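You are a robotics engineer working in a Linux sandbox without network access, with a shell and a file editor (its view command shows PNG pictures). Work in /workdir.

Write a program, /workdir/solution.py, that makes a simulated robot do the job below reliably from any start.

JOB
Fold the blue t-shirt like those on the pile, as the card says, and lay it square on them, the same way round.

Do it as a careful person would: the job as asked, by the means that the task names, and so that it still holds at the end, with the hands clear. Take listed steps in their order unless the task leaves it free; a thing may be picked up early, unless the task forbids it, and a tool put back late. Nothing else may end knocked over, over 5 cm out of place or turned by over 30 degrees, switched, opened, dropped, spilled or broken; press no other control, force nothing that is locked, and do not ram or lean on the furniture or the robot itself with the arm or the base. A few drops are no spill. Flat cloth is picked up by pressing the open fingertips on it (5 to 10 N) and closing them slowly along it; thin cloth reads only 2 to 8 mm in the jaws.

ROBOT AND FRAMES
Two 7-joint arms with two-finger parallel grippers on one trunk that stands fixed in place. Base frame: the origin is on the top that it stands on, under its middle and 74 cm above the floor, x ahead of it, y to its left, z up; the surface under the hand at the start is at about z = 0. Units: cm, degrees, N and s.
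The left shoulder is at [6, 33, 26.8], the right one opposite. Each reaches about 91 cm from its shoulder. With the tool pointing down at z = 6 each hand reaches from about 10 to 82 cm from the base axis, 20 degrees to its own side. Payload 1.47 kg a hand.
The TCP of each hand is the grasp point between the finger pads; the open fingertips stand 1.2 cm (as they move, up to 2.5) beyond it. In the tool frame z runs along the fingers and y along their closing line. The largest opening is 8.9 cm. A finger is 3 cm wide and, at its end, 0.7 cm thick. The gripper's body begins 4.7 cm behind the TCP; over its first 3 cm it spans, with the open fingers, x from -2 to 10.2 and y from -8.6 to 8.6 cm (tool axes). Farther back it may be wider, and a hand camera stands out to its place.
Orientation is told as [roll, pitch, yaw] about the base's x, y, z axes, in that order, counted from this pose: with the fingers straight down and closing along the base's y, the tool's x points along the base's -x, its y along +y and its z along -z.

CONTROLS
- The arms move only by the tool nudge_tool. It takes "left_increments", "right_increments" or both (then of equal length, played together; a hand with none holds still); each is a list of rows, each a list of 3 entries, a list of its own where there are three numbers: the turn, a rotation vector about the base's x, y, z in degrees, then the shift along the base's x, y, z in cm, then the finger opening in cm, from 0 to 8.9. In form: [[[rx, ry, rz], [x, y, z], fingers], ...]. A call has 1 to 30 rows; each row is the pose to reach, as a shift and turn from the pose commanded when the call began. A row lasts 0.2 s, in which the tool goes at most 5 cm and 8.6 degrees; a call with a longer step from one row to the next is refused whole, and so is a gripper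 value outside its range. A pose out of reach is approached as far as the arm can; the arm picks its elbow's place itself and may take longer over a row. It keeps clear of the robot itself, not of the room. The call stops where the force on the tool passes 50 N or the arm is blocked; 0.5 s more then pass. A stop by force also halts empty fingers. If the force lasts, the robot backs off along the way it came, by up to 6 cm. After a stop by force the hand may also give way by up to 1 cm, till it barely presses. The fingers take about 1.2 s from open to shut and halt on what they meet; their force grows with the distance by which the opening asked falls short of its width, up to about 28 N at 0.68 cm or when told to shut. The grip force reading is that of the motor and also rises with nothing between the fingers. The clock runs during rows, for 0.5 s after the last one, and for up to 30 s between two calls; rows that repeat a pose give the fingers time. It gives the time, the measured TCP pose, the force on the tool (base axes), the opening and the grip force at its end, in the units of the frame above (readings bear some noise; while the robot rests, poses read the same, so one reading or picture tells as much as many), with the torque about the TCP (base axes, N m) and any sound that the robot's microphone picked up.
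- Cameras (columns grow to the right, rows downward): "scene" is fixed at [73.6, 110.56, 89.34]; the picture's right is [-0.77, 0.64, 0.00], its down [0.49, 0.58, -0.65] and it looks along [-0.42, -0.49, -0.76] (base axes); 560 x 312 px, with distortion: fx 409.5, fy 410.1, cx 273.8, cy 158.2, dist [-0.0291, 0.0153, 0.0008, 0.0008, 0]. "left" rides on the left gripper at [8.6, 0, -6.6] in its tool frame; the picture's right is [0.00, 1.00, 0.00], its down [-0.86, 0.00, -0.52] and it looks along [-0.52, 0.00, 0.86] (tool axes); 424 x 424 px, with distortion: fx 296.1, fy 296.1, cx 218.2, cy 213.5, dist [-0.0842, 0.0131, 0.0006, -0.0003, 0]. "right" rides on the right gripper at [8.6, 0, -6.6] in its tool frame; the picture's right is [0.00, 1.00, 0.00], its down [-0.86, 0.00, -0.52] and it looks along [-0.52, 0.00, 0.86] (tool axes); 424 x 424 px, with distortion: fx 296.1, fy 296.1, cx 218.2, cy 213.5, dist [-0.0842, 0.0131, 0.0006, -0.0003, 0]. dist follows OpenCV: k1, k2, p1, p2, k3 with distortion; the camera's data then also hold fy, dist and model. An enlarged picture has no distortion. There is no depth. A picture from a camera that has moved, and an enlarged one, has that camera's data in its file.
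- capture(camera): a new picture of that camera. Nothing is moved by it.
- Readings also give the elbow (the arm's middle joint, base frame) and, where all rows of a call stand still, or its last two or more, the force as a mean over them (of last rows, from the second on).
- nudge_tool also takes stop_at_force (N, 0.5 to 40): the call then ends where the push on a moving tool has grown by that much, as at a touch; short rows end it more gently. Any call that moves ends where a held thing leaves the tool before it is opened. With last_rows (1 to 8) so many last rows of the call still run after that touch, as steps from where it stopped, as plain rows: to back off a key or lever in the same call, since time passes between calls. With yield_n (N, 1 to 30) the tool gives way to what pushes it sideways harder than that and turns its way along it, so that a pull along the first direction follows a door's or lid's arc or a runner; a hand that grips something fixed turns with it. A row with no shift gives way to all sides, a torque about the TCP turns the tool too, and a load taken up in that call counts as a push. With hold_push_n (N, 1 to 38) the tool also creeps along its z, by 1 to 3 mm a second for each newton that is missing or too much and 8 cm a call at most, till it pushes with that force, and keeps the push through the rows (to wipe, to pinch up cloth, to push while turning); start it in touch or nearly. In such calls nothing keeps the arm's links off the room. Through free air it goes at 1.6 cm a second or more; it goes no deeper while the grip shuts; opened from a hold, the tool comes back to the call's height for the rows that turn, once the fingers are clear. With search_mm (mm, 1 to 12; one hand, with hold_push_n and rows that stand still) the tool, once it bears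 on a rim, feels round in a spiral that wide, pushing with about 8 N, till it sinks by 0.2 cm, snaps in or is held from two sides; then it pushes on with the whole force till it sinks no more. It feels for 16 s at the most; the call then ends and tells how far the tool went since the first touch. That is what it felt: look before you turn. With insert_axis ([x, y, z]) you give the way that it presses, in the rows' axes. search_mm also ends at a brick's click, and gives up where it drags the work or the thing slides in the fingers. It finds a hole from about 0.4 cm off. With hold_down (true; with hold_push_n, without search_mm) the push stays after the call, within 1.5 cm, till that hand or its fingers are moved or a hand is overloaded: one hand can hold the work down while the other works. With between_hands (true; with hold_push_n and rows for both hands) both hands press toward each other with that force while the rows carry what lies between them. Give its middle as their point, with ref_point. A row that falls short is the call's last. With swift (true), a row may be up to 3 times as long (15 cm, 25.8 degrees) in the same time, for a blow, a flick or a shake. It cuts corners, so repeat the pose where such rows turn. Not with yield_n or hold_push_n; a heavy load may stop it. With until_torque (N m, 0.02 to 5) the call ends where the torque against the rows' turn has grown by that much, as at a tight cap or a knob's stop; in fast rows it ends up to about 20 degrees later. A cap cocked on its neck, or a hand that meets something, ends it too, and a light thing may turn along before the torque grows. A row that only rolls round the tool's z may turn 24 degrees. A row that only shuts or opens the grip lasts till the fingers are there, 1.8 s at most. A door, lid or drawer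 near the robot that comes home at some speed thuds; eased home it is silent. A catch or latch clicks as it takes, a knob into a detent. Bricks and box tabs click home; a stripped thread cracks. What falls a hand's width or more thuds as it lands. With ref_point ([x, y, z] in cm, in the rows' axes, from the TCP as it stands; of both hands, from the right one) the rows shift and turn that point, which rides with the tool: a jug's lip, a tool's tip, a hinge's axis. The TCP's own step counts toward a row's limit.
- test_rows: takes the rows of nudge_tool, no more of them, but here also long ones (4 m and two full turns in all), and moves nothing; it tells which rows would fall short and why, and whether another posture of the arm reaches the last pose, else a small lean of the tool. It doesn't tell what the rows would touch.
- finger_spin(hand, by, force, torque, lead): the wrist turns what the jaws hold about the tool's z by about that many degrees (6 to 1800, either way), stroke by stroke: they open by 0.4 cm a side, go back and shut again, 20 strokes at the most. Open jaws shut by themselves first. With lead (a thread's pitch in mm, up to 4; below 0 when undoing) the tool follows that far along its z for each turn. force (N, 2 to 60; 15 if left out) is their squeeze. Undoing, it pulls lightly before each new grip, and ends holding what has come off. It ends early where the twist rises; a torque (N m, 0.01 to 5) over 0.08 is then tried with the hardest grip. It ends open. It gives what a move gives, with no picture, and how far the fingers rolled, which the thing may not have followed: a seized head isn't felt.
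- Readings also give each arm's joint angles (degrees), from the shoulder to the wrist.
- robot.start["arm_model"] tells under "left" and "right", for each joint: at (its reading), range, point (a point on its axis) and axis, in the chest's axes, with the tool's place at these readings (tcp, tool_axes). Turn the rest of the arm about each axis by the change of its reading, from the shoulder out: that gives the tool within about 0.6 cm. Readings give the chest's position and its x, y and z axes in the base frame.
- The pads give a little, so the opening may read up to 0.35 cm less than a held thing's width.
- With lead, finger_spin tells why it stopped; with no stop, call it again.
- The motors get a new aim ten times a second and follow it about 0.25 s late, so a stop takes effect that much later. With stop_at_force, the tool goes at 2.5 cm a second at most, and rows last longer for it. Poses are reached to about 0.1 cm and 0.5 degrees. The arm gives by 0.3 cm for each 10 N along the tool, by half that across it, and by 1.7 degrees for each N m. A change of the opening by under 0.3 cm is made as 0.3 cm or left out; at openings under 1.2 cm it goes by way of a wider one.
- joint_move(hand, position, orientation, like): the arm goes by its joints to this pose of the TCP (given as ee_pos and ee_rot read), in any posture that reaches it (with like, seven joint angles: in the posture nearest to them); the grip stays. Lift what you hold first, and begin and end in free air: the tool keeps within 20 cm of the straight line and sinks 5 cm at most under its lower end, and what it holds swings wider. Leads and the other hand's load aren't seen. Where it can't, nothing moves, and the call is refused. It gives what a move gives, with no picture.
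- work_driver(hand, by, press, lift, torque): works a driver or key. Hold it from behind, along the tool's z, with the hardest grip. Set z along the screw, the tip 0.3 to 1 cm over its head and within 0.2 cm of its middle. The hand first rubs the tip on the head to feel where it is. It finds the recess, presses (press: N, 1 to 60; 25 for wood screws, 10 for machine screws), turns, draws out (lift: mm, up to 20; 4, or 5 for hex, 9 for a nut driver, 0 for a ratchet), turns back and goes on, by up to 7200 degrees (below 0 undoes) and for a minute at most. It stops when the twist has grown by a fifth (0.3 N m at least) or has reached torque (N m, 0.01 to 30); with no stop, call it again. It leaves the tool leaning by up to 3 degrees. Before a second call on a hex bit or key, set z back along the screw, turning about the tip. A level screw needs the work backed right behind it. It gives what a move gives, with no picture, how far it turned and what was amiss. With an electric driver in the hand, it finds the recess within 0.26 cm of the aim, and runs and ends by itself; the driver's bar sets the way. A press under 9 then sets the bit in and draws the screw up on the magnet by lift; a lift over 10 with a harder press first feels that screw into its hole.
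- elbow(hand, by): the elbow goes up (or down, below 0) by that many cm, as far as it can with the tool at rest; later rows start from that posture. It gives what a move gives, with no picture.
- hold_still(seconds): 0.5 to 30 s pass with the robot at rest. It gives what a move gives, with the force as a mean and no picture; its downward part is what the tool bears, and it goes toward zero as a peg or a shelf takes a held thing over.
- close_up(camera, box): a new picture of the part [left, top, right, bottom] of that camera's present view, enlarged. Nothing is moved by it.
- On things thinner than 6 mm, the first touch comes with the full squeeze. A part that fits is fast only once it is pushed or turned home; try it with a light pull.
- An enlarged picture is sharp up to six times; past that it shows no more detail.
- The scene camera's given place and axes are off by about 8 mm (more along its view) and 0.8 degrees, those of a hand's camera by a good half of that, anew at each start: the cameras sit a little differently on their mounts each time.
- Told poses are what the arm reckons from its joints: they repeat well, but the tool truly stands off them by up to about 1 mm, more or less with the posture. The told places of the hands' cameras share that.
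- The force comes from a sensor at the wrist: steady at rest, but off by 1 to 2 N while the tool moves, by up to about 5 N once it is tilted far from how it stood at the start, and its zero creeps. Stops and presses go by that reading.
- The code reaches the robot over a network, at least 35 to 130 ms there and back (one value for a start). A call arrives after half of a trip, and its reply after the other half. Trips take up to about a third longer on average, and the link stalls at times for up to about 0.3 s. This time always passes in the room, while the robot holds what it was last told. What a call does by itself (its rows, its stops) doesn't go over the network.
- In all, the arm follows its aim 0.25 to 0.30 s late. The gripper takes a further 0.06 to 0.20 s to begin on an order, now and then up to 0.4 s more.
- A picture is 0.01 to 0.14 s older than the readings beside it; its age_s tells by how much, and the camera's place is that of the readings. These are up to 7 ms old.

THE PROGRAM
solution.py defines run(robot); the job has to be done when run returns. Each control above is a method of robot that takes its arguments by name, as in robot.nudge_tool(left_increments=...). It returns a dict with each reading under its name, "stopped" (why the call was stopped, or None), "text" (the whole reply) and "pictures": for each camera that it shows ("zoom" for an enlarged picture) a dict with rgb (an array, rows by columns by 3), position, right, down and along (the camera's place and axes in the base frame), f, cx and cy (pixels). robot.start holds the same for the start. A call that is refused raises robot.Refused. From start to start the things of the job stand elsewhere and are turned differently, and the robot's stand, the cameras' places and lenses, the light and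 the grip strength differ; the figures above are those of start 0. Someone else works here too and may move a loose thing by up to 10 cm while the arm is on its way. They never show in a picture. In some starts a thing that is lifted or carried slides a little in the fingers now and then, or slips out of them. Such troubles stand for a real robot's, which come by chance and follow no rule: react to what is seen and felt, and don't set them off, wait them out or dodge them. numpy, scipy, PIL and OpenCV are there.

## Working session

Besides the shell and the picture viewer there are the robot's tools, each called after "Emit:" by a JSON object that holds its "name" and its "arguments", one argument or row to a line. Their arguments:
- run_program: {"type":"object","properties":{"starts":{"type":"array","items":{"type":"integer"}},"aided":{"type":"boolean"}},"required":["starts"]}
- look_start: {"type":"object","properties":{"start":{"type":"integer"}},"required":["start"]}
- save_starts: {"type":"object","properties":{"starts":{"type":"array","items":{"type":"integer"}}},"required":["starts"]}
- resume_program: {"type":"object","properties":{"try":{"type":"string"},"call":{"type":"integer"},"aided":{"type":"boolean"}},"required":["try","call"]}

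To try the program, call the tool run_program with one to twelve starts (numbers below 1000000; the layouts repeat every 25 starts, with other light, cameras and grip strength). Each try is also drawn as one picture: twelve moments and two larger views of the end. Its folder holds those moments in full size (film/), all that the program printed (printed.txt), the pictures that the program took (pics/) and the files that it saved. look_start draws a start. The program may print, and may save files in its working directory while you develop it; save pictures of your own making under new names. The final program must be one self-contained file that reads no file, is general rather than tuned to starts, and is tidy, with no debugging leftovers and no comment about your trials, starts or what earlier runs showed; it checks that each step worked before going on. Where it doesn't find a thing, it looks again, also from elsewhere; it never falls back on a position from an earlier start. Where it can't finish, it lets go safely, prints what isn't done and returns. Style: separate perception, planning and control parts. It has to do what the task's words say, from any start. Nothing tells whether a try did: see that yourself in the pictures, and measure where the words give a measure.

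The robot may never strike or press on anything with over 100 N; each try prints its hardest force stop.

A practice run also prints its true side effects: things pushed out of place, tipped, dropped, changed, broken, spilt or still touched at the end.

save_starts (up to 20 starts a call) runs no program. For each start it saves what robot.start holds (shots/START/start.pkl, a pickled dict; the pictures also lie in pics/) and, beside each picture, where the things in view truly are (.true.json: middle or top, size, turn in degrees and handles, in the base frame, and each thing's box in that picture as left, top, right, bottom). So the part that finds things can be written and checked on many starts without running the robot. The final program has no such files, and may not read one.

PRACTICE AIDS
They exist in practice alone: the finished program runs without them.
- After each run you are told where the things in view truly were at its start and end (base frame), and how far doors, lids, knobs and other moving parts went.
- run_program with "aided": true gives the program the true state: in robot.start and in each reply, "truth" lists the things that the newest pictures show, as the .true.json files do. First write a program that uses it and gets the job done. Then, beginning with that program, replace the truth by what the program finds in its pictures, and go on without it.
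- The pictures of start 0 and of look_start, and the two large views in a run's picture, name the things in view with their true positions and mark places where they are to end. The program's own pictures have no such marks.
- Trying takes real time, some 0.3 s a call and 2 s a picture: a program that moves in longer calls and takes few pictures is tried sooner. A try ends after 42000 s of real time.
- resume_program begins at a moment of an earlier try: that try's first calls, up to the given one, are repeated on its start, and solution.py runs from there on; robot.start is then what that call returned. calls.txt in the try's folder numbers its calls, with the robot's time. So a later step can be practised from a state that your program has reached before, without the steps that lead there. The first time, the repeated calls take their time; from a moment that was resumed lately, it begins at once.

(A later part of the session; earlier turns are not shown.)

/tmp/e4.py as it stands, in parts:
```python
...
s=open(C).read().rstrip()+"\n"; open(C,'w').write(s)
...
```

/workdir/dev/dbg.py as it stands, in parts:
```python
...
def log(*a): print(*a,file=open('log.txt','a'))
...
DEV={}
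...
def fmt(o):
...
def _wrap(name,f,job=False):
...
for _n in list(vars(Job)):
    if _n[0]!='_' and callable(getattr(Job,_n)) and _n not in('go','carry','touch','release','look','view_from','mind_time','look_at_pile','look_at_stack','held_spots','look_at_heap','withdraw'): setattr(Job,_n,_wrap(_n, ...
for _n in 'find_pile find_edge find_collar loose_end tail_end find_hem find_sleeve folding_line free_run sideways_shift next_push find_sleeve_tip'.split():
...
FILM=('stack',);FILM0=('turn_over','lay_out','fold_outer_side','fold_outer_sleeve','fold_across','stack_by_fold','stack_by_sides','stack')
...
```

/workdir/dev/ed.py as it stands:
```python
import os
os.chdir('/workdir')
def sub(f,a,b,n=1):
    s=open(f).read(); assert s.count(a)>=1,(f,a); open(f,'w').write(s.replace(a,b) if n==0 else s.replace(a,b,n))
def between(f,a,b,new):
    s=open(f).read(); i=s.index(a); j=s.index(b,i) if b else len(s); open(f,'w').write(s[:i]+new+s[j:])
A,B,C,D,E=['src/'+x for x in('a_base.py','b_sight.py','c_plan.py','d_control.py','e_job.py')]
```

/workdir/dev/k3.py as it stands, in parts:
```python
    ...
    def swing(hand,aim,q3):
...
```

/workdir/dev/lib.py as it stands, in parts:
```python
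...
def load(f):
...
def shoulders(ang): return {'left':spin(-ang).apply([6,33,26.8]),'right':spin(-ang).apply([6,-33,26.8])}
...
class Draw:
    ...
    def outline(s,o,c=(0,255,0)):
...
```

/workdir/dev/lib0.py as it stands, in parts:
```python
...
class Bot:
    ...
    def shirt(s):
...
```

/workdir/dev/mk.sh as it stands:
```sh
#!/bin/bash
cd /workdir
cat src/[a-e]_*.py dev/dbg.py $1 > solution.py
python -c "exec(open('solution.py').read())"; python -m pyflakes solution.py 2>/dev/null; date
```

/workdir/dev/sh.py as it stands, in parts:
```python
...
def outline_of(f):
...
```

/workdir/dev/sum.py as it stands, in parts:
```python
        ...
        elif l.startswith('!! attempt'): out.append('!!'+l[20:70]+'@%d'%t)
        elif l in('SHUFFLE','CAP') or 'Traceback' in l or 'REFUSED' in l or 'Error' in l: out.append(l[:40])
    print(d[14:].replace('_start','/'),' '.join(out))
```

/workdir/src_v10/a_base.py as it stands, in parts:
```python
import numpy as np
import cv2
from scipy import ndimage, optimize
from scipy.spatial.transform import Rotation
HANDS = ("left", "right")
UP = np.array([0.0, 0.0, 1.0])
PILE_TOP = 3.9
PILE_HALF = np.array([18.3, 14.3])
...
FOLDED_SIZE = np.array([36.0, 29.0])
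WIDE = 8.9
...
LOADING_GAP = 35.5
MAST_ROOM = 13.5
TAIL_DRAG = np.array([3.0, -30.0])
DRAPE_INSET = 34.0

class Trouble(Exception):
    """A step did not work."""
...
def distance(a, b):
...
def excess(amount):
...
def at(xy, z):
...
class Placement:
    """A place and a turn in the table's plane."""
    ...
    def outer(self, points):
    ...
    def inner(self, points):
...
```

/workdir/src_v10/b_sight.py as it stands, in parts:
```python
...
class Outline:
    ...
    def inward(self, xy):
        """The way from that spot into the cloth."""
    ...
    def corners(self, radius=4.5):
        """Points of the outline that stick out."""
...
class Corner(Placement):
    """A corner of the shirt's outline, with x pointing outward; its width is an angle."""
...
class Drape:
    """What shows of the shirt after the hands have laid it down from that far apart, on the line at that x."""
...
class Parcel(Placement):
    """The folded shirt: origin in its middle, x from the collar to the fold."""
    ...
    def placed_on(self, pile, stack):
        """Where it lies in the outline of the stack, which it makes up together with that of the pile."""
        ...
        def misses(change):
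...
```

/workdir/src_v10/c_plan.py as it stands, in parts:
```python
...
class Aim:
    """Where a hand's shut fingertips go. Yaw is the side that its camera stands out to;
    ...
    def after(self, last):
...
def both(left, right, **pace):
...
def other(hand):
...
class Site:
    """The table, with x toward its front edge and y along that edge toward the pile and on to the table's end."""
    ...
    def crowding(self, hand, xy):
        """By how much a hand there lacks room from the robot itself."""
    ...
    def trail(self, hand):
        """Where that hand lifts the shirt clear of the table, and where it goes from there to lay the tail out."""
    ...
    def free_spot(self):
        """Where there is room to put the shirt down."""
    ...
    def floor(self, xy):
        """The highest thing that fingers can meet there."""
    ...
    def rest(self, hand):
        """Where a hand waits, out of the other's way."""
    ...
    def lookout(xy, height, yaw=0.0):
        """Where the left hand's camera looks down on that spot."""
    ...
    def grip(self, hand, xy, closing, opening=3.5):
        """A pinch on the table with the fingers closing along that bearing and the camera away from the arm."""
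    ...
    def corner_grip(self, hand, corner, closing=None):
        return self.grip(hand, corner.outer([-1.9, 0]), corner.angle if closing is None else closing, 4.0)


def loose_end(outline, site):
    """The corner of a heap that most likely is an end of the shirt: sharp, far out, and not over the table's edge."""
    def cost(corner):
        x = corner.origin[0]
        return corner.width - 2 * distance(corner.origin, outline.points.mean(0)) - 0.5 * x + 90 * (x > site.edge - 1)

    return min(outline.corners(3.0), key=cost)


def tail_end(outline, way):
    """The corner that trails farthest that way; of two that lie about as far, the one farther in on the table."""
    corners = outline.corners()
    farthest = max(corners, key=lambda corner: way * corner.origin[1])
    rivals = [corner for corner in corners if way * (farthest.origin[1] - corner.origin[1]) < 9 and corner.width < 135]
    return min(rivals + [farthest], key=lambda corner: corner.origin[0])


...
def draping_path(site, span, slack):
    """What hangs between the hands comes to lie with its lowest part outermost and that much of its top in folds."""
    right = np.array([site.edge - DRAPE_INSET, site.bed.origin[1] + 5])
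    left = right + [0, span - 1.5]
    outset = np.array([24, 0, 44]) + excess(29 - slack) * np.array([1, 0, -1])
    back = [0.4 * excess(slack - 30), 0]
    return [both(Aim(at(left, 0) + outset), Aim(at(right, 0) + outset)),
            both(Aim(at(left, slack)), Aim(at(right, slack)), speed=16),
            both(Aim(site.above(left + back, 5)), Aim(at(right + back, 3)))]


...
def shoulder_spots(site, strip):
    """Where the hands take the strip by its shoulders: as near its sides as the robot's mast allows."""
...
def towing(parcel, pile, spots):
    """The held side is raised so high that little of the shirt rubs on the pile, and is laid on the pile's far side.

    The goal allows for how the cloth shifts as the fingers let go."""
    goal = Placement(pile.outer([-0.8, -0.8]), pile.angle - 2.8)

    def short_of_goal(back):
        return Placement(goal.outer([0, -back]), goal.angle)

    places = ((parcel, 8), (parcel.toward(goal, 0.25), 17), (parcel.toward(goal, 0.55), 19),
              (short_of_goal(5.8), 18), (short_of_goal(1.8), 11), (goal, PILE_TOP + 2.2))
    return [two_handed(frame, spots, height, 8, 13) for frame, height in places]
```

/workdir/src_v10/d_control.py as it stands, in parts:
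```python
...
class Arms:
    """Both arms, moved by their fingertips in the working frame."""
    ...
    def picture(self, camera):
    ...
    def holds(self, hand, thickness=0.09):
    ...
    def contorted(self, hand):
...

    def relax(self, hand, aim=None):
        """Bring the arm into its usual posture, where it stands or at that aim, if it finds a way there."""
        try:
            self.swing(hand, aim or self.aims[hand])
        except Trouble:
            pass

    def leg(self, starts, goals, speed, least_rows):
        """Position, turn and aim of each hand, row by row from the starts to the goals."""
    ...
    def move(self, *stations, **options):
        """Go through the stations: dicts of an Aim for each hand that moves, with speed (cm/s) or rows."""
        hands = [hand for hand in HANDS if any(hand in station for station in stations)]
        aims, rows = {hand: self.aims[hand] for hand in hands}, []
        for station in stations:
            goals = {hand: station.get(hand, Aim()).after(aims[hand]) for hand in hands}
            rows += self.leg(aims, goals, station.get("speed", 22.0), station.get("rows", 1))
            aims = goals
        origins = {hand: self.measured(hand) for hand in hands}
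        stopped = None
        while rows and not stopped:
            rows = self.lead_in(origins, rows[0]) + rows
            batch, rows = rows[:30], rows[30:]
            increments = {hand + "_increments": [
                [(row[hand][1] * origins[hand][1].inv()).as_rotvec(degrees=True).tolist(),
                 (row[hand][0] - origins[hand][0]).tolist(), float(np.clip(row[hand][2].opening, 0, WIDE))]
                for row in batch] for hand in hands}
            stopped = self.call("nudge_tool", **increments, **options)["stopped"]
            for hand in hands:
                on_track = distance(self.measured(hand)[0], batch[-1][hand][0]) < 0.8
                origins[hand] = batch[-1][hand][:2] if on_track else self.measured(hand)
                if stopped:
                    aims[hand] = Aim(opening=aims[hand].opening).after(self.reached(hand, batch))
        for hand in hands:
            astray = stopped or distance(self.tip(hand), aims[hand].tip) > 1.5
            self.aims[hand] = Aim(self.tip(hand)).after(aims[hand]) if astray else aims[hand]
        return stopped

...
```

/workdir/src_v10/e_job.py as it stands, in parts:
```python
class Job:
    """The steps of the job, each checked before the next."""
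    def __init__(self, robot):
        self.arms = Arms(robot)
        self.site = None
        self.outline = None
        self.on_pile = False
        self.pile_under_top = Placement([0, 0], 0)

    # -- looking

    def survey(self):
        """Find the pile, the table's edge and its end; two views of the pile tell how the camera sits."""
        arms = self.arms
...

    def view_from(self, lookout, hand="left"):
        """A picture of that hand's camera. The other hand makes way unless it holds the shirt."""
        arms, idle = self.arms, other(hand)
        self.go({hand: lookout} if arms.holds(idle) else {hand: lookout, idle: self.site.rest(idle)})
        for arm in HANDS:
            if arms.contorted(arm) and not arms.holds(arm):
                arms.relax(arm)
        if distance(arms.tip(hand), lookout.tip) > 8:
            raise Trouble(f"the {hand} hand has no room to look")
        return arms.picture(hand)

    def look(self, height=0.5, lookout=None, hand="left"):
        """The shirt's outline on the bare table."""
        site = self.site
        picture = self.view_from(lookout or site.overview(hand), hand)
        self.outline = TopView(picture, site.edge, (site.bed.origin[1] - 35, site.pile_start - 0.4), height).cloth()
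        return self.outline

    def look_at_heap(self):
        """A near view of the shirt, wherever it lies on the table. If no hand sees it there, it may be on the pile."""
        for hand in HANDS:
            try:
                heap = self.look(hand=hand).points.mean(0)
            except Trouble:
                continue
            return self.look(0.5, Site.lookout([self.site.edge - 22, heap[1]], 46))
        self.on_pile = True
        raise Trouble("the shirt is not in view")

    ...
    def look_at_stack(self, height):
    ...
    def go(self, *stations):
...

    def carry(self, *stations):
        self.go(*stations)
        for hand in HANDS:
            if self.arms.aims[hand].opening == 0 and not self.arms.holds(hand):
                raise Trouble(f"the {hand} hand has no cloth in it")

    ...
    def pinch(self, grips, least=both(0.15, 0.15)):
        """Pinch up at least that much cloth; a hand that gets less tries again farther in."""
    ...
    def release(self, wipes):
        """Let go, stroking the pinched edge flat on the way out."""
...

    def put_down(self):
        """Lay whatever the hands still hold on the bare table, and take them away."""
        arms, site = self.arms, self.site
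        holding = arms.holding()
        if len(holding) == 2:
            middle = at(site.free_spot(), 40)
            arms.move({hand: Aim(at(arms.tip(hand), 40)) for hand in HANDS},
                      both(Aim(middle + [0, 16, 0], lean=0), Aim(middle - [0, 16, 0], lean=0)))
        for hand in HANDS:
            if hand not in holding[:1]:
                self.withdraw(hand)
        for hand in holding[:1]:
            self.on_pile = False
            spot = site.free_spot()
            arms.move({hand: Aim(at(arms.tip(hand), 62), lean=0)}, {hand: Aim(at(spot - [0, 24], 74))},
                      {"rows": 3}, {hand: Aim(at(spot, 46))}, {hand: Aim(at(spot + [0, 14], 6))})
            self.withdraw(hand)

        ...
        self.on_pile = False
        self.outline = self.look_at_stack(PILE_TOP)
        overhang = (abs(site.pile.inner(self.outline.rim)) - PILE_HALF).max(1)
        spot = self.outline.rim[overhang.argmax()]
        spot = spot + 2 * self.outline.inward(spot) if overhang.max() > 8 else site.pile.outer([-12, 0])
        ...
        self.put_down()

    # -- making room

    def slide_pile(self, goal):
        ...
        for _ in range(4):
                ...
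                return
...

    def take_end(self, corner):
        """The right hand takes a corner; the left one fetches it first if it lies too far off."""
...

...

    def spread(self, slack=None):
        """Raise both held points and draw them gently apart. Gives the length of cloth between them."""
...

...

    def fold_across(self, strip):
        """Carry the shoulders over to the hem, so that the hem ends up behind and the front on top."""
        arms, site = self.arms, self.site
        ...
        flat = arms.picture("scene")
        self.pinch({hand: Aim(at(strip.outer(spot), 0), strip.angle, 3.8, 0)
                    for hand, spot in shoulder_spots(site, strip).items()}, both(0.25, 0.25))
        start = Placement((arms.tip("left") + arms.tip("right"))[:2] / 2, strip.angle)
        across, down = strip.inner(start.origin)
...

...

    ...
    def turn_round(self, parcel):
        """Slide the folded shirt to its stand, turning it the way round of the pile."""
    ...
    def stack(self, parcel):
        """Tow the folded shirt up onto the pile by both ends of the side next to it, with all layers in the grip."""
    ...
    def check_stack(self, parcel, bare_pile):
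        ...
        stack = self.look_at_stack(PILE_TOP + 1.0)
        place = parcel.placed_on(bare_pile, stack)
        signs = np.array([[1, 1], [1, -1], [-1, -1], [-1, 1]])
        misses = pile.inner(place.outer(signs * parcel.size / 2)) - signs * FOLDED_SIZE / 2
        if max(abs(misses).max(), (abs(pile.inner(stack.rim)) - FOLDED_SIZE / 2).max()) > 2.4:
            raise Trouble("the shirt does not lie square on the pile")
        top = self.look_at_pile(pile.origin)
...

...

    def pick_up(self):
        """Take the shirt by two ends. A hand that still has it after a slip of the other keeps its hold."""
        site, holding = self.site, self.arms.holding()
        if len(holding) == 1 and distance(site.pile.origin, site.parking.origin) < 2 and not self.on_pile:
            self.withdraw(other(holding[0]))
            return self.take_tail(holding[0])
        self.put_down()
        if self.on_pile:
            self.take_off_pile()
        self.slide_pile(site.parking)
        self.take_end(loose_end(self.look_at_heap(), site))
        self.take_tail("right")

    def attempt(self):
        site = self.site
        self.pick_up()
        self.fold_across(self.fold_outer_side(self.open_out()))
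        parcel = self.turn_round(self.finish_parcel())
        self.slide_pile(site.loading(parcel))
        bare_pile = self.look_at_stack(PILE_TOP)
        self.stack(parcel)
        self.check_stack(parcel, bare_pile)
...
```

```bash
cd /workdir/dev; cat > /tmp/x.py <<'EOF'
from ed import *
sub(A,"import numpy as np\nimport cv2\n","from contextlib import suppress\n\nimport cv2\nimport numpy as np\n")
sub(A,"MAST_ROOM = 13.5\n","MAST_ROOM = 13.5\nARM_REACH = 80.0\n")
# planning
sub(C,'''        return self.grip(hand, corner.outer([-1.9, 0]), corner.angle if closing is None else closing, 4.0)
''','''        """A pinch just inside that corner, or as much farther in as the robot's mast demands."""
        spot = min((corner.outer([-inset, 0]) for inset in np.arange(1.9, 7, 0.5)),
                   key=lambda xy: excess(MAST_ROOM - 1 - distance(xy, self.mast)))
        return self.grip(hand, spot, corner.angle if closing is None else closing, 4.0)

    def reaches(self, hand, xy):
        return distance(xy, self.shoulders[hand]) < ARM_REACH
''')
between(C,"def loose_end(","def tail_end(",'''def loose_end(outline, site, missed):
    """The corner of a heap that most likely is an end of the shirt: sharp and far out.

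    It should be easy for the right hand to take, and not one of the spots where that has failed."""
    def cost(corner):
        spot = corner.origin
        awkward = [spot[0] > site.edge - 1, site.crowding("right", spot) > 3, *[distance(spot, xy) < 4 for xy in missed]]
        return (corner.width - 2 * distance(spot, outline.points.mean(0)) - 0.5 * spot[0] + 100 * sum(awkward)
                + 40 * (not site.reaches("right", spot)))

    return min(outline.corners(3.0), key=cost)


''')
sub(C,'''    right = np.array([site.edge - DRAPE_INSET, site.bed.origin[1] + 5])
''','''    right = min((np.array([site.edge - DRAPE_INSET, site.bed.origin[1] + y]) for y in range(5, 9)),
                key=lambda xy: excess(MAST_ROOM + 2.5 - distance(xy, site.mast)))
''')
# control
sub(D,'''        try:
            self.swing(hand, aim or self.aims[hand])
        except Trouble:
            pass
''','''        with suppress(Trouble):
            self.swing(hand, aim)
''')
sub(D,'''    def relax(self, hand, aim=None):
        """Bring the arm into its usual posture, where it stands or at that aim, if it finds a way there."""''',
'''    def relax(self, hand, aim):
        """Bring the arm into its usual posture at that aim, if it finds a way there."""''')
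sub(D,'''        """Go through the stations: dicts of an Aim for each hand that moves, with speed (cm/s) or rows."""''',
'''        """Go through the stations: dicts of an Aim for each hand that moves, with speed (cm/s) or rows.

        Gives the reason if the hands do not get to the last one."""''')
sub(D,'''        for hand in hands:
            astray = stopped or distance(self.tip(hand), aims[hand].tip) > 1.5
            self.aims[hand] = Aim(self.tip(hand)).after(aims[hand]) if astray else aims[hand]
        return stopped
''','''        misses = {hand: distance(self.tip(hand), aims[hand].tip) for hand in hands}
        for hand, miss in misses.items():
            self.aims[hand] = Aim(self.tip(hand)).after(aims[hand]) if stopped or miss > 1.5 else aims[hand]
        return stopped or ("a hand does not get there" if max(misses.values()) > 4 else None)
''')
# job
between(E,"    def view_from(","    def look(",'''    def view_from(self, lookout, hand="left"):
        """A picture of that hand's camera. The other hand makes way unless it holds the shirt."""
        arms, idle = self.arms, other(hand)
        self.send({hand: lookout} if arms.holds(idle) else {hand: lookout, idle: self.site.rest(idle)})
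        if distance(arms.tip(hand), lookout.tip) > 8:
            raise Trouble(f"the {hand} hand has no room to look")
        return arms.picture(hand)

''')
sub(E,'''        for hand in HANDS:
            try:
                heap = self.look(hand=hand).points.mean(0)
            except Trouble:
                continue
            return self.look(0.5, Site.lookout([self.site.edge - 22, heap[1]], 46))
        self.on_pile = True
''','''        self.on_pile = False
        for hand in HANDS:
            with suppress(Trouble):
                heap = self.look(hand=hand).points.mean(0)
                return self.look(0.5, Site.lookout([self.site.edge - 22, heap[1]], 46))
        self.on_pile = True
''')
sub(E,'''    def carry(self, *stations):
''','''    def send(self, aims):
        """Take empty hands to aims in free air; by their joints if the straight way is barred or contorts an arm."""
        arms = self.arms
        arms.move(aims)
        for hand, aim in aims.items():
            if arms.contorted(hand) or distance(arms.tip(hand), aim.tip) > 4:
                arms.relax(hand, aim)

    def carry(self, *stations):
''')
between(E,"    def put_down(","    # -- making room",'''    def hoist(self, hand, xy):
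        """Lift the shirt clear of the table and the pile, and take it over that spot."""
        self.on_pile = False
        self.arms.move({hand: Aim(at(self.arms.tip(hand), 62), lean=0)})
        self.arms.move({hand: Aim(at(xy, 72))}, {"rows": 3})

    def put_down(self):
        """Lay whatever the hands still hold on the bare table, and take them away."""
        arms, spot = self.arms, self.site.free_spot()
        holding = arms.holding()
        if len(holding) == 2:
            arms.move({hand: Aim(at(arms.tip(hand), 40)) for hand in HANDS},
                      both(Aim(at(spot + [0, 16], 40), lean=0), Aim(at(spot - [0, 16], 40), lean=0)))
        for hand in HANDS:
            if hand not in holding[:1]:
                self.withdraw(hand)
        for hand in holding[:1]:
            self.hoist(hand, spot - [0, 12])
            arms.move({hand: Aim(at(spot, 44))}, {hand: Aim(at(spot + [0, 12], 6))})
            self.withdraw(hand)

    def withdraw(self, hand):
        tip = self.arms.tip(hand)
        self.arms.move({hand: Aim(at(tip, max(tip[2], self.site.floor(tip) + 1)), opening=4.0)},
                       {hand: Aim(at(tip, max(tip[2], 25)))})
        self.send({hand: self.site.rest(hand)})

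    def take_from_pile(self):
        """Take hold of a shirt that lies badly on the pile: by what hangs over most, or else by its chest."""
        site = self.site
        self.put_down()
        self.outline = self.look_at_stack(PILE_TOP)
        overhang = (abs(site.pile.inner(self.outline.rim)) - PILE_HALF).max(1)
        spot = self.outline.rim[overhang.argmax()]
        spot = spot + 2 * self.outline.inward(spot) if overhang.max() > 8 else site.pile.outer([-12, 0])
        hand = "right" if site.reaches("right", spot + [0, 8]) else "left"
        self.send({other(hand): site.rest(other(hand))})
        self.pinch({hand: site.grip(hand, spot, site.pile.angle + 90, 4.5)})

''')
between(E,"    def take_end(","    def spread(",'''    def take_heap(self):
        """The right hand takes a loose end of the shirt; if it gets no hold, the next best one."""
        missed = []
        for _ in range(4):
            corner = loose_end(self.look_at_heap(), self.site, missed)
            with suppress(Trouble):
                return self.take_end(corner)
            missed.append(corner.origin)
            self.put_down()
        raise Trouble("the fingers get no hold of the shirt")

    def take_end(self, corner):
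        """The right hand takes a corner; the left one fetches it first if it lies too far off."""
        site = self.site
        if not site.reaches("right", corner.outer([-2, 0])):
            spot = np.array([site.edge - 18, site.clearing[1] - 12])
            self.send({"right": site.rest("right")})
            self.pinch({"left": site.corner_grip("left", corner)})
            self.carry({"left": Aim(at(corner.origin, 20))}, {"left": Aim(at(spot + [0, 8], 30))},
                       {"left": Aim(at(spot, 2))})
            self.release({"left": (0, -3)})
            corner = min(self.look().corners(), key=lambda found: distance(found.origin, spot))
        self.go({"left": site.rest("left")})
        self.pinch({"right": site.corner_grip("right", corner)})

    def take_tail(self, holder):
        """The shirt hangs out from that hand and trails on the table; the other one takes its far end.

        If too little trails, the shirt is held by its middle; then it is laid down and taken up by that end."""
        site = self.site
        for _ in range(4):
            start, end = site.trail(holder)
            free, way, tip = other(holder), np.sign(start[1] - end[1]), self.arms.tip(holder)
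            self.carry({holder: Aim(at((tip[:2] + start) / 2, max(tip[2], 22)))})
            self.carry({free: site.rest(free)}, {holder: Aim(at(start, 80), 90, lean=0)},
                       {"rows": 4}, {holder: Aim(at(end, 48)), "speed": 18})
            tail = tail_end(self.look(hand=free), way)
            if way * (tail.origin[1] - end[1]) > 12:
                return self.pinch({free: site.corner_grip(free, tail)})
            self.carry({free: site.rest(free)}, {holder: Aim(at(start, 56))}, {"rows": 3},
                       {holder: Aim(at(0.85 * start + 0.15 * end, 34))}, {holder: Aim(at(end, 5)), "speed": 18})
            self.withdraw(holder)
            self.take_end(tail_end(self.look(), way))
            holder = "right"
        raise Trouble("the shirt does not hang out")

''')
between(E,"    def pick_up(","    def attempt(",'''    def pick_up(self):
        """Take the shirt by two ends, with the pile out of the way. A hand that has the shirt keeps it if it can."""
        arms, site = self.arms, self.site
        with suppress(Trouble):
            if self.on_pile and not arms.holding():
                self.take_from_pile()
            parked = distance(site.pile.origin, site.parking.origin) < 2 and not self.on_pile
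            if arms.holding() == ["right"] or arms.holding() == ["left"] and parked:
                holder = arms.holding()[0]
                self.withdraw(other(holder))
                if not parked:
                    self.hoist(holder, site.stand.origin - [0, 4])
                    self.carry({holder: Aim(at(arms.tip(holder), 48))})
                    self.slide_pile(site.parking)
                return self.take_tail(holder)
        self.put_down()
        self.slide_pile(site.parking)
        self.take_heap()
        self.take_tail("right")

''')
sub(E,'''        self.pinch({hand: Aim(at(strip.outer(spot), 0), strip.angle, 3.8, 0)
                    for hand, spot in shoulder_spots(site, strip).items()}, both(0.25, 0.25))
        start =''','''        self.take_shoulders(strip)
        start =''')
sub(E,'''    def fold_across(self, strip):
''','''    def take_shoulders(self, strip):
        """Pinch the strip at both shoulders. So near the robot, each arm first needs its usual posture."""
        grips = {hand: Aim(at(strip.outer(spot), 0), strip.angle, 3.8, 0)
                 for hand, spot in shoulder_spots(self.site, strip).items()}
        self.arms.relax("left", Aim(at(strip.outer([0, 12]), 30), strip.angle, WIDE, 0))
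        self.go({"left": Aim(grips["left"].tip + 14 * UP)})
        self.arms.relax("right", Aim(at(strip.outer([16, 12]), 30), strip.angle, WIDE, 0))
        self.pinch(grips, both(0.25, 0.25))

    def fold_across(self, strip):
''')
EOF
PYTHONPATH=. python /tmp/x.py; cd ..; grep -n "relax(" src/*.py; for r in runs/03[4-6]*; do [ -f $r/log.txt ] && grep -H -B8 "= placed_on" $r/log.txt | grep "placed_on\|>> check_stack" | cut -c6-150; done
```

```text
src/d_control.py:105:    def relax(self, hand, aim):
src/e_job.py:96:                arms.relax(hand, aim)
src/e_job.py:387:        self.arms.relax("left", Aim(at(strip.outer([0, 12]), 30), strip.angle, WIDE, 0))
src/e_job.py:389:        self.arms.relax("right", Aim(at(strip.outer([16, 12]), 30), strip.angle, WIDE, 0))
src/e_job.py:435:            self.arms.relax("right", Aim(at(parcel.origin, 18), parcel.angle + 90, WIDE, 0))
034_start51/log.txt->> check_stack (<[23.2  8.2] 1.5 [37.  29.4]> )
034_start51/log.txt:  = placed_on <[21.9 44.8] 7.0 >
034_start53/log.txt->> check_stack (<[23.7  8. ] -1.3 [36.7 29.2]> )
034_start53/log.txt:  = placed_on <[23.3 45.3] 4.7 >
034_start60/log.txt->> check_stack (<[22.4  9.2] 0.2 [36.  29.1]> )
034_start60/log.txt:  = placed_on <[22.  44.1] 0.4 >
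034_start63/log.txt->> check_stack (<[18.5 16.7] 2.0 [35.5 29. ]> )
034_start63/log.txt:  = placed_on <[17.1 52.3] 2.9 >
034_start72/log.txt->> check_stack (<[22.7  8.4] 2.9 [35.7 28.2]> )
034_start72/log.txt:  = placed_on <[20.  44.9] 7.3 >
034_start75/log.txt->> check_stack (<[ 41.7 -19.6] -0.3 [36.5 28.5]> )
034_start75/log.txt:  = placed_on <[42.7 16.3] -2.9 >
035_start52/log.txt->> check_stack (<[22.9  9.3] -0.8 [37.5 28.8]> )
035_start52/log.txt:  = placed_on <[22.5 46.2] 6.2 >
035_start59/log.txt->> check_stack (<[19.4 16.4] -1.2 [36.6 28.3]> )
035_start59/log.txt:  = placed_on <[19.9 53.1] -1.9 >
035_start67/log.txt->> check_stack (<[18.3 16.7] 5.4 [36.5 29.1]> )
035_start67/log.txt:  = placed_on <[14.6 52.1] 12.2 >
035_start90/log.txt->> check_stack (<[ 33.7 -19.8] 2.0 [35.  28.8]> )
035_start90/log.txt:  = placed_on <[32.2 15.7] -2.0 >
036_start200/log.txt->> check_stack (<[ 42.  -19.7] 1.0 [36.2 29.2]> )
036_start200/log.txt:  = placed_on <[41.2 16.5] 4.3 >
036_start201/log.txt->> check_stack (<[22.7  8.4] -2.3 [35.8 29.1]> )
036_start201/log.txt:  = placed_on <[23.4 44.9] 3.8 >
036_start203/log.txt->> check_stack (<[23.5  8.6] 1.6 [35.  27.8]> )
036_start203/log.txt:  = placed_on <[22.8 43.8] 13.9 >
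036_start205/log.txt->> check_stack (<[23.7  7.1] 0.8 [36.4 29.3]> )
036_start205/log.txt:  = placed_on <[22.9 42.9] 2.8 >
036_start206/log.txt->> check_stack (<[19.5 15.7] -3.4 [35.1 30.7]> )
036_start206/log.txt:  = placed_on <[21.  50.7] -6.5 >
036_start208/log.txt->> check_stack (<[22.1  7.6] 7.9 [35.2 28.8]> )
036_start208/log.txt:  = placed_on <[16.3 43.7] 12.2 >
036_start210/log.txt->> check_stack (<[23.2  8.7] -0.2 [35.9 29.1]> )
036_start210/log.txt:  = placed_on <[23.2 46.1] 1.9 >
036_start211/log.txt->> check_stack (<[ 34.3 -19.8] 0.2 [35.6 27.6]> )
036_start211/log.txt:  = placed_on <[34.5 16.8] 0.3 >
036_start213/log.txt->> check_stack (<[19.3 14.8] 7.1 [36.3 29.1]> )
036_start213/log.txt:  = placed_on <[15.  50.8] 10.3 >
036_start216/log.txt->> check_stack (<[22.2  9.2] 0.2 [36.3 28. ]> )
036_start216/log.txt:  = placed_on <[21.6 46.7] 1.3 >
036_start218/log.txt->> check_stack (<[23.5  8.9] 0.5 [36.8 28.2]> )
036_start218/log.txt:  = placed_on <[21.7 45.9] 7.9 >
036_start219/log.txt->> check_stack (<[18.2 17.5] 2.0 [34.8 30.4]> )
036_start219/log.txt:  = placed_on <[16.7 53.8] 4.9 >
```

```bash
cd /workdir/dev; cat > /tmp/x.py <<'EOF'
from ed import *
sub(E,'''Aim(grips["left"].tip + 14 * UP)})''','''Aim(grips["left"].tip + 14 * UP).after(grips["left"])})''')
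EOF
PYTHONPATH=. python /tmp/x.py; cat sh.py; sed -n 1,40p lib.py; cat > /tmp/y.py <<'EOF'
from sh import *
import pickle
def dec(o):
    if isinstance(o,tuple) and len(o)==2 and isinstance(o[0],str) and o[0][0]=='@':
        x=object.__new__(globals()[o[0][1:]]); x.__dict__.update(dec(o[1])); return x
    if isinstance(o,dict): return {k:dec(v) for k,v in o.items()}
    if isinstance(o,list): return [dec(v) for v in o]
    return o
for d in sorted(glob.glob('/workdir/runs/03[4-6]*')):
    for f in sorted(glob.glob(d+'/top_*check_stack.npz')):
        n=os.path.basename(f)[4:7]
        last=lambda pat:[g for g in sorted(glob.glob(d+'/'+pat)) if re.search(r'_(\d\d\d)_',os.path.basename(g)).group(1)<=n][-1]
        try:
            parcel=Parcel(outline_of(last('top_*turn_round.npz'))[0]); bare=outline_of(last('top_*attempt.npz'))[0]; stack=outline_of(f)[0]
        except Exception as e: print(d,e); continue
        pile=dec(pickle.load(open(last('ck_*check_stack.pkl'),'rb')))['site'].pile
        place=parcel.placed_on(bare,stack)
        signs=np.array([[1,1],[1,-1],[-1,-1],[-1,1]])
        old=abs(pile.inner(place.outer(signs*parcel.size/2))-signs*FOLDED_SIZE/2).max()
        ends=(pile.inner(place.outer(signs*[1,.7]*parcel.size/2))-signs*PILE_HALF)[:,0]
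        sides=(pile.inner(place.outer(signs*[.7,1]*parcel.size/2))-signs*PILE_HALF)[:,1]
        b=np.percentile(pile.inner(bare.rim),[1,99],axis=0)
        print(d[-12:],'off',pile.inner(place.origin).round(1),'ang',round(place.angle-pile.angle,1),'old',old.round(1),'ends',ends.round(1),'sides',sides.round(1),'over',(abs(pile.inner(stack.rim))-PILE_HALF).max(0).round(1),'bare',b.T.round(1).tolist())
EOF
PYTHONPATH=.:$PYTHONPATH python /tmp/y.py
```

```text
from lib import *
import types
def outline_of(f):
    z=np.load(f); v=object.__new__(TopView); v.rgb=z['rgb'].astype(np.float32); h,w=v.rgb.shape[:2]
    v.xy=lattice((0,h*.25),(0,w*.25),.25)+z['o']; v.rgb=balanced(v.rgb); return v.cloth(),z['P']
if __name__=='__main__':
  ims=[];names=[]
  for f in [x for g in sys.argv[1:] for x in sorted(glob.glob('/workdir/runs/'+g+'/top_*drape.npz'))]:
    o,P=outline_of(f); c=max(o.corners(),key=lambda c:c.origin[0]-0.1*c.width); tip=c.origin
    seam = SLEEVE_TIP - SHOULDER
    ring = tip + np.linalg.norm(seam) * heading(np.arange(-75.0, -135.0, -0.5)).T
    turn = Placement([0, 0], bearing(tip - ring[(o.depth(ring) > 0).argmax()]) - bearing(seam))
    s = Placement(tip - turn.outer(SLEEVE_TIP), turn.angle)
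    marks = np.concatenate([along(SHOULDER_LINE[:2])[::-1] * [-1, 1], along(SHOULDER_LINE)])
    d=o.depth(s.outer(marks)); print(f[14:],round(s.angle),round(c.width),d.min().round(1),d.max().round(1),'neck',s.inner(P[4,:2]),'tB',s.inner(P[2,:2]),bool(find_shoulder(o,tip)),bool(find_hem(o,o.view.xy[-1,0,0]-24)))
    if not find_hem(o,o.view.xy[-1,0,0]-24):
        y=o.view.xy[0,0,1]; D=Draw(o.view,(y+21,y+111),1.5); D.outline(o); D.line(s.outer(marks)); D.dot(s.outer(SHOULDER_GRIP)); ims.append(D.im); names.append(f[14:-4])
  mont(ims,3,'/workdir/v/a.png',names)
import glob,pickle,sys,json,re,os
for _f in sorted(glob.glob('/workdir/src/[a-e]_*.py')): exec(compile(open(_f).read(),_f,'exec'))
from mont import mont
np.set_printoptions(precision=1,suppress=True,linewidth=200)
def load(f):
    p=object.__new__(Picture); p.__dict__.update(pickle.load(open(f,'rb'))); return p
def bgr(p): return np.ascontiguousarray(p.rgb[...,::-1])
def shoulders(ang): return {'left':spin(-ang).apply([6,33,26.8]),'right':spin(-ang).apply([6,-33,26.8])}
def loadpng(f,ang=0):
    d=json.load(open(f[:-4]+'.json')); d['rgb']=cv2.imread(f)[...,::-1]; return Picture(d,spin(-ang))
class Draw:
    def __init__(s,view,yr,k=1.25,gain=1.4):
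        j0,j1=[int((y-view.xy[0,0,1])/view.STEP) for y in yr]; j0=max(j0,0); s.j=(j0,j1); s.k=k; s.view=view
        s.o=view.xy[0,j0]; s.im=cv2.resize(np.clip(view.rgb[:,j0:j1,::-1]*gain,0,255).astype(np.uint8),None,fx=k,fy=k,interpolation=cv2.INTER_CUBIC)
        for x in range(-20,70,10):
            for y in range(-60,120,10): cv2.drawMarker(s.im,s.px([x,y]),(0,0,255),0,4); cv2.putText(s.im,str(y),(s.px([x,y])[0]-8,s.im.shape[0]-3),0,0.35,(0,255,255))
            cv2.putText(s.im,str(x),(0,s.px([x,0])[1]+4),0,0.35,(0,255,255))
    def px(s,p): q=(np.asarray(p)[:2]-s.o)/s.view.STEP*s.k; return int(round(q[1])),int(round(q[0]))
    def outline(s,o,c=(0,255,0)):
        m=cv2.resize(o.mask[:,s.j[0]:s.j[1]].astype(np.uint8),s.im.shape[1::-1],interpolation=cv2.INTER_NEAREST)
        cv2.drawContours(s.im,cv2.findContours(m,0,1)[0],-1,c,1)
    def dot(s,p,c=(0,255,255),t=None,r=3):
        cv2.circle(s.im,s.px(p),r,c,1)
        if t is not None: cv2.putText(s.im,str(t),tuple(np.add(s.px(p),4).tolist()),0,0.4,c)
    def line(s,P,c=(255,0,255)): cv2.polylines(s.im,[np.array([s.px(p) for p in P])],False,c,1)
/workdir/runs/034_start51 list index out of range
/workdir/runs/034_start53 list index out of range
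/workdir/runs/034_start60 list index out of range
/workdir/runs/034_start63 list index out of range
/workdir/runs/034_start72 list index out of range
/workdir/runs/034_start75 list index out of range
/035_start52 off [-0.3  0.2] ang -2.1 old 1.4 ends [ 0.5 -0.2 -1.  -0.3] sides [-0.3 -0.3  0.7  0.7] over [-0.   0.6] bare [[-16.8, 17.6], [-13.8, 13.8]]
/035_start59 off [-0.1  0.5] ang -3.7 old 2.1 ends [ 0.5 -0.7 -0.7  0.5] sides [-0.6 -0.1  1.5  1.1] over [0.2 1.5] bare [[-17.0, 18.0], [-14.1, 14.0]]
/035_start67 off [-0.  -0.4] ang 1.3 old 0.9 ends [-0.3  0.1  0.3 -0.2] sides [ 0.1 -0.4 -1.  -0.5] over [0.3 1.7] bare [[-16.8, 17.4], [-13.8, 13.7]]
/035_start90 off [-0.6 -0.4] ang -3.0 old 1.9 ends [-0.9 -1.9 -0.2  0.8] sides [-1.  -1.2  0.1  0.3] over [0.  1.2] bare [[-16.8, 17.8], [-13.9, 13.7]]
036_start200 off [-0.  -0.1] ang 0.4 old 0.3 ends [-0.3 -0.2  0.3  0.1] sides [ 0.4 -0.3 -0.5  0.2] over [0.2 1.2] bare [[-16.7, 17.7], [-13.8, 13.8]]
036_start201 off [-0.4 -0. ] ang -2.8 old 1.2 ends [-0.3 -1.3 -0.5  0.5] sides [-0.4 -0.9  0.3  0.8] over [0.1 1.3] bare [[-17.0, 18.1], [-14.0, 14.0]]
036_start203 off [ 0.8 -1.4] ang 5.0 old 3.5 ends [-0.9  0.8  2.4  0.8] sides [-0.8  0.1 -2.1 -2.9] over [0.6 2.1] bare [[-16.5, 17.4], [-13.6, 13.6]]
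036_start205 off [-0.2 -0.1] ang -0.3 old 0.4 ends [-0.2 -0.3 -0.1  0. ] sides [ 0.2 -0.5 -0.4  0.3] over [0.3 1.4] bare [[-16.9, 17.8], [-13.7, 13.7]]
036_start206 off [-0.6 -1. ] ang -5.1 old 3.4 ends [-0.4 -2.3 -0.8  1.1] sides [-1.1 -3.1 -0.9  1.1] over [0.5 2.7] bare [[-17.0, 18.1], [-14.0, 13.7]]
036_start208 off [-0.7  0.3] ang -1.3 old 1.4 ends [-1.2 -1.6 -0.2  0.3] sides [ 0.2 -0.1  0.4  0.7] over [0.1 0.7] bare [[-17.0, 17.8], [-14.1, 14.0]]
036_start210 off [-0.4  0.5] ang -2.3 old 1.3 ends [-0.3 -1.1 -0.4  0.4] sides [ 0.2 -0.2  0.8  1.2] over [0.  1.1] bare [[-17.6, 18.0], [-14.0, 13.7]]
036_start211 off [-0.   0.6] ang -2.0 old 1.9 ends [-0.2 -0.9  0.2  0.9] sides [-0.4  0.7  1.5  0.5] over [-0.  1.] bare [[-16.9, 17.7], [-13.8, 13.7]]
036_start213 off [0.2 0.1] ang 1.2 old 0.6 ends [-0.2  0.2  0.5  0.1] sides [ 0.6  0.2 -0.4  0.1] over [-0.1  0.9] bare [[-17.1, 17.8], [-14.1, 14.0]]
036_start216 off [-0.1  1.1] ang -3.6 old 2.7 ends [ 0.3 -0.9 -0.5  0.7] sides [0.  0.6 2.2 1.6] over [0.6 1.8] bare [[-16.9, 17.7], [-13.9, 13.8]]
036_start218 off [-0.3  0.4] ang -3.6 old 2.0 ends [ 0.4 -0.9 -1.   0.2] sides [-0.7 -0.2  1.4  1. ] over [0.5 1.6] bare [[-16.8, 17.6], [-13.8, 13.8]]
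036_start219 off [-0.2  0.6] ang 0.7 old 1.5 ends [-1.3 -1.   0.8  0.6] sides [ 1.7 -0.2 -0.5  1.4] over [-0.4  1.4] bare [[-17.0, 17.6], [-13.9, 13.9]]
```

```bash
cd /workdir/dev; cat > /tmp/x.py <<'EOF'
from ed import *
sub(C,"Placement(pile.outer([-0.8, -0.8]), pile.angle - 2.8)","Placement(pile.outer([-0.6, -0.8]), pile.angle - 2.0)")
sub(E,'''        place = parcel.placed_on(bare_pile, stack)
        signs = np.array([[1, 1], [1, -1], [-1, -1], [-1, 1]])
        misses = pile.inner(place.outer(signs * parcel.size / 2)) - signs * FOLDED_SIZE / 2
        if max(abs(misses).max(), (abs(pile.inner(stack.rim)) - FOLDED_SIZE / 2).max()) > 2.4:
''','''        overhang = (abs(pile.inner(stack.rim)) - PILE_HALF).max()
        if max(overhang, parcel.edge_miss(parcel.placed_on(bare_pile, stack), pile)) > 2.3:
''')
open(B,'a').write('''
    def edge_miss(self, place, pile):
        """How far its edges lie from those of the pile at the most, if it lies in that place."""
        signs = np.array([[1, 1], [1, -1], [-1, -1], [-1, 1]])
        return max(abs(pile.inner(place.outer(signs * shares * self.size / 2)) - signs * PILE_HALF)[:, axis].max()
                   for axis, shares in enumerate(([1, 0.7], [0.7, 1])))
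''')
EOF
PYTHONPATH=. python /tmp/x.py; cd ..; cat dev/mock.py; sed -i "s/'look_at_heap','withdraw')/'look_at_heap','withdraw','send')/" dev/dbg.py; dev/mk.sh dev/f4.py; awk 'length>120{print FILENAME": "FNR}' src/*.py
```

```text
import os,sys,shutil,pickle,json,glob
shutil.rmtree('/tmp/mock',ignore_errors=True); os.makedirs('/tmp/mock'); os.chdir('/tmp/mock')
exec(compile(open('/workdir/solution.py').read(),'/workdir/solution.py','exec'))
START=int(sys.argv[1]) if len(sys.argv)>1 else 13
def png(f,a):
    d=json.load(open(f[:-4]+'.json')); d['rgb']=cv2.imread(f)[...,::-1]; return Picture(d,a.to_base.inv())
class R:
    class Refused(Exception): pass
    def __init__(s): s.start=pickle.load(open(f'/workdir/shots/{START}/start.pkl','rb')); s.s=dict(s.start,text='',stopped=None)
    def joint_move(s,hand,position,orientation,like): s.s=dict(s.s); s.s[hand+'_ee_pos']=position; s.s[hand+'_ee_rot']=orientation; return s.s
    def hold_still(s,seconds): return s.s
    def nudge_tool(s,**k):
        s.s=dict(s.s); s.s['stopped']=None
        for h in HANDS:
            rows=k.get(h+'_increments')
            if not rows: continue
            P=np.array([[0,0,0]]+[r[1] for r in rows]); Q=Rotation.from_rotvec([[0,0,0]]+[r[0] for r in rows],degrees=True)
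            assert np.linalg.norm(np.diff(P,axis=0),axis=1).max()<=5 and np.degrees((Q[1:]*Q[:-1].inv()).magnitude()).max()<=8.6
            r=rows[-1]
            if 'stop_at_force' in k: r=rows[min(len(rows)//2,13)]; s.s['stopped']='touch'
            s.s[h+'_ee_pos']=list(np.add(s.s[h+'_ee_pos'],r[1])); s.s[h+'_opening']=max(r[2],0.82)
            s.s[h+'_ee_rot']=list((Rotation.from_rotvec(r[0],degrees=True)*Rotation.from_euler('xyz',s.s[h+'_ee_rot'],degrees=True)).as_euler('xyz',degrees=True))
            n=len(rows)
        s.s['clock']=round(s.s['clock']+0.2*n+0.6,1); return s.s
PICS=sorted(glob.glob(f'/workdir/keep/p{START}/*_left.png'))[1:]
def inpoly(p,q):
    r=np.zeros(len(q),bool)
    for a,b in zip(p,np.roll(p,1,0)): r^=((a[1]>q[:,1])!=(b[1]>q[:,1]))&(q[:,0]<(b[0]-a[0])*(q[:,1]-a[1])/(b[1]-a[1]+1e-9)+a[0])
    return r
class Fake:
    def __init__(s,polys,mark=None): s.polys=polys; s.mark=mark
    def colours(s,P):
        xy=P[...,:2].reshape(-1,2); rgb=np.zeros((len(xy),3),np.float32)+[170,160,150]
        for p in s.polys: rgb[inpoly(p,xy)]=[40,70,130]
        for m in s.mark or []:
            q=m.inner(xy); rgb[np.linalg.norm(q,axis=1)<2.8]=[200,170,30]; rgb[(abs(q[:,0]-6)<1)&(abs(q[:,1])<6)]=[200,200,200]
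        return rgb.reshape(P.shape)
def rect(p,h): return p.outer(np.array(h)*[[1,1],[1,-1],[-1,-1],[-1,1]])
cnt={}
def pic(a,cam):
    st=DEV['step']; cnt[st]=n=cnt.get(st,0)+1
    if st=='survey': return png(PICS[n-1],a)
    s=J.site; b=s.bed
    if st=='slide_pile' and n%2==0: s.pile=GOAL[0]
    if st=='push_pile_home': s.pile=s.home
    polys=[rect(s.pile,PILE_HALF)]; marks=[Placement(s.pile.outer(PRINT_ON_PILE),s.pile.angle)]
    half=SHOULDER_LINE.tolist()+[[27.5,28],[23,27],[23.4,66.7]]
    if st in(None,'pick_up','take_end','take_tail'): polys+=[b.outer([[0,20],[10,30],[0,45],[-10,30]])]
    if st=='drape' and n%2==1: polys+=[b.outer([[-12,8],[20,15],[20,58],[-12,68]])]
    if st=='drape' and n%2==0: polys+=[Placement(b.outer([0,22]),49).outer(half[:-1]+[[-10,10],[-7.7,0]])]
    if st=='lay_out':
        polys+=[b.outer(half+[[-14,66.7],[-14,3.3],[-7.6,0]])]
        if cam!='scene' and n==2: marks+=[Placement(b.outer([0,18]),90)]
    if st=='fold_outer_side' and n==1: polys+=[b.outer(half[:5]+[[20,8],[14,14],[14,66.7],[-14,66.7],[-14,3.3],[-7.6,0]])]
    if st=='fold_outer_side' and n>1: polys+=[b.outer(half[:5]+[[14,66.7],[-14,66.7],[-14,3.3],[-7.6,0]])]
    if st in('turn_round','finish_parcel'):
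        p=Placement(b.outer([0,45]),-90) if st=='finish_parcel' else s.stand
        polys+=[rect(p,[18,14])]; marks+=[Placement(p.outer([0,0]),p.angle)]
    return Fake(polys,marks)
Arms.picture=pic
GOAL=[None]; _sp=Job.slide_pile
def sp(j,g): GOAL[0]=g; cnt['slide_pile']=0; _sp(j,g)
Job.slide_pile=sp
_init=Job.__init__
def init(j,r):
    global J; _init(j,r); J=j
Job.__init__=init
run(R())
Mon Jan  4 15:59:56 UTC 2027
src/c_plan.py: 167
```

```bash
cd /workdir/dev; cat > /tmp/x.py <<'EOF'
from ed import *
sub(C,'''        awkward = [spot[0] > site.edge - 1, site.crowding("right", spot) > 3, *[distance(spot, xy) < 4 for xy in missed]]
''','''        awkward = [spot[0] > site.edge - 1, site.crowding("right", spot) > 3]
        awkward += [distance(spot, xy) < 4 for xy in missed]
''')
sub('dev/mock.py',"st in(None,'pick_up','take_end','take_tail')","st in(None,'pick_up','take_end','take_tail','take_heap')")
EOF
PYTHONPATH=. python /tmp/x.py; cd ..; dev/mk.sh dev/f4.py; time python dev/mock.py 13 | tail; grep "^>>\|^!!\|Trace\|Error" /tmp/mock/log.txt | cut -c1-110 | grep -v pinch | head -90
```

```text
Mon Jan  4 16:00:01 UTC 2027
>> survey ()
>> fold_and_stack ()
>> attempt ()
>> pick_up ()
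>> put_down ()
>> slide_pile (<[15.  91.9] 0.0 >)
>> slide (left (<[12.7 65.9] 5.6 > <[15.  91.9] 0.0 >) (-0.5 -3))
>> take_heap ()
>> take_end (<[11.3 52.2] 90.0 82>)
>> take_tail (right)
>> open_out ()
>> take_by_side ()
>> spread ()
>> drape (69.0 32)
>> regrip ( 32)
>> spread ()
>> drape (68.1 29)
>> spread ()
>> lay_out (53.0 6.5)
>> turn_over (<[11.2  7.3] 0.2 > 6.5)
>> spread (59.4)
>> lay_out (63.5 6.5)
>> turn_over (<[11.2  7.3] 0.2 > 0.0)
>> spread (59.1)
>> lay_out (63.5 0.0)
>> fold_outer_side (<[11.2  7.3] 0.2 >)
>> fold_outer_sleeve (<[11.2  7.3] 0.2 > )
>> fold_across (<[11.4  7.3] 0.2 >)
>> take_shoulders (<[11.4  7.3] 0.2 >)
>> finish_parcel ()
>> turn_round (<[11.4 52.3] -90.2 [35.8 27.9]>)
>> slide (right (<[11.4 52.3] -90.2 [35.8 27.9]> <[13.8 40. ] -85.4 > <[13.8 40. ] -56.5 > <[13.8 40. ] -22.9 
>> slide_pile (<[15.1 50.3] 6.0 >)
>> slide (left (<[15.  91.9] -0.0 > <[15.1 50.3] 6.0 >) (-0.5 -3))
>> stack (<[18.8 15. ] 6.0 [36. 28.]>)
>> check_stack (<[18.8 15. ] 6.0 [36. 28.]> )
>> tidy_up ()
>> push_pile_home ()
real	0m2.167s
user	0m2.273s
sys	0m0.081s
```

```bash
cd /workdir; cat > dev/f5.py <<'EOF'
TIME_LIMIT=2000; CAP=930; FILM=()
_run=run
_survey=Job.survey
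class Cap(BaseException): pass
_c2=Arms.call
def _c3(s,name,**k):
    if s.state['clock']>CAP and name!='capture': raise Cap()
    return _c2(s,name,**k)
Arms.call=_c3
_di=Drape.__init__
def _dd(d,o,l,s): _di(d,o,l,s); log('  drape reach',round(d.reach),fmt(d.lowest),'hem',bool(d.hem),'L',bool(d.left_sleeve),'R',bool(d.right_sleeve))
Drape.__init__=_dd
Parcel.edge_miss=_wrap('edge_miss',Parcel.edge_miss)
_lay=Job.lay_out
def _l(j,*a):
    r=_lay(j,*a)
    if DEV.get('again'): raise Cap()
    return r
Job.lay_out=_l
_cs=Job.check_stack
def _k(j,*a):
    DEV['again']=1; _cs(j,*a); log('STACKED OK'); j.pile_under_top=Placement([0,0],0); raise Trouble('forced retry')
Job.check_stack=_k
_le=loose_end
def loose_end(o,s,m):
    if DEV.pop('middle',0):
        log('SHUFFLE'); return Corner(o.points.mean(0)+[3,0],0,120)
    return _le(o,s,m)
def _s(j):
    _survey(j); s=j.site; log('site',s.edge,fmt(s.pile),fmt(s.bed)); log('end',s.end,'park',fmt(s.parking),'clear',s.clearing,'stand',fmt(s.stand),'bias',j.arms.camera_bias)
    DEV['middle']=np.random.default_rng(int(s.edge*1e4)).random()<0.3
Job.survey=_s
def run(robot):
    log(time.ctime())
    try: _run(robot)
    except Cap: log('CAP')
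    except Exception: log(traceback.format_exc()[-900:])
    DEV['arms'].picture('scene'); log('END',time.ctime())
EOF
sed -i "s/elif l in('SHUFFLE','CAP')/elif l in('SHUFFLE','CAP','STACKED OK')/" dev/sum.py
dev/mk.sh dev/f5.py; python dev/mock.py 13 | tail; grep "^>>\|^!!\|Trace\|Error" /tmp/mock/log.txt | cut -c1-110 | grep -v pinch | tail -24
```

```text
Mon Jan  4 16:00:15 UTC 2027
Attempt 1 failed: forced retry.
>> turn_round (<[11.4 52.3] -90.2 [35.8 27.9]>)
>> slide (right (<[11.4 52.3] -90.2 [35.8 27.9]> <[13.8 40. ] -85.4 > <[13.8 40. ] -56.5 > <[13.8 40. ] -22.9 
>> slide_pile (<[15.1 50.3] 6.0 >)
>> slide (left (<[15.  91.9] -0.0 > <[15.1 50.3] 6.0 >) (-0.5 -3))
>> stack (<[18.8 15. ] 6.0 [36. 28.]>)
>> check_stack (<[18.8 15. ] 6.0 [36. 28.]> )
!! attempt Trouble('forced retry')
>> attempt ()
>> pick_up ()
>> take_from_pile ()
>> put_down ()
>> hoist (right [18.8 11. ])
>> slide_pile (<[15.  91.9] 0.0 >)
>> slide (left (<[15.1 50.3] 6.0 > <[15.  91.9] 0.0 >) (-0.5 -3))
>> take_tail (right)
>> open_out ()
>> take_by_side ()
>> spread ()
>> drape (69.0 32)
>> regrip ( 32)
>> spread ()
>> drape (68.1 29)
>> spread ()
>> lay_out (53.0 6.5)
```

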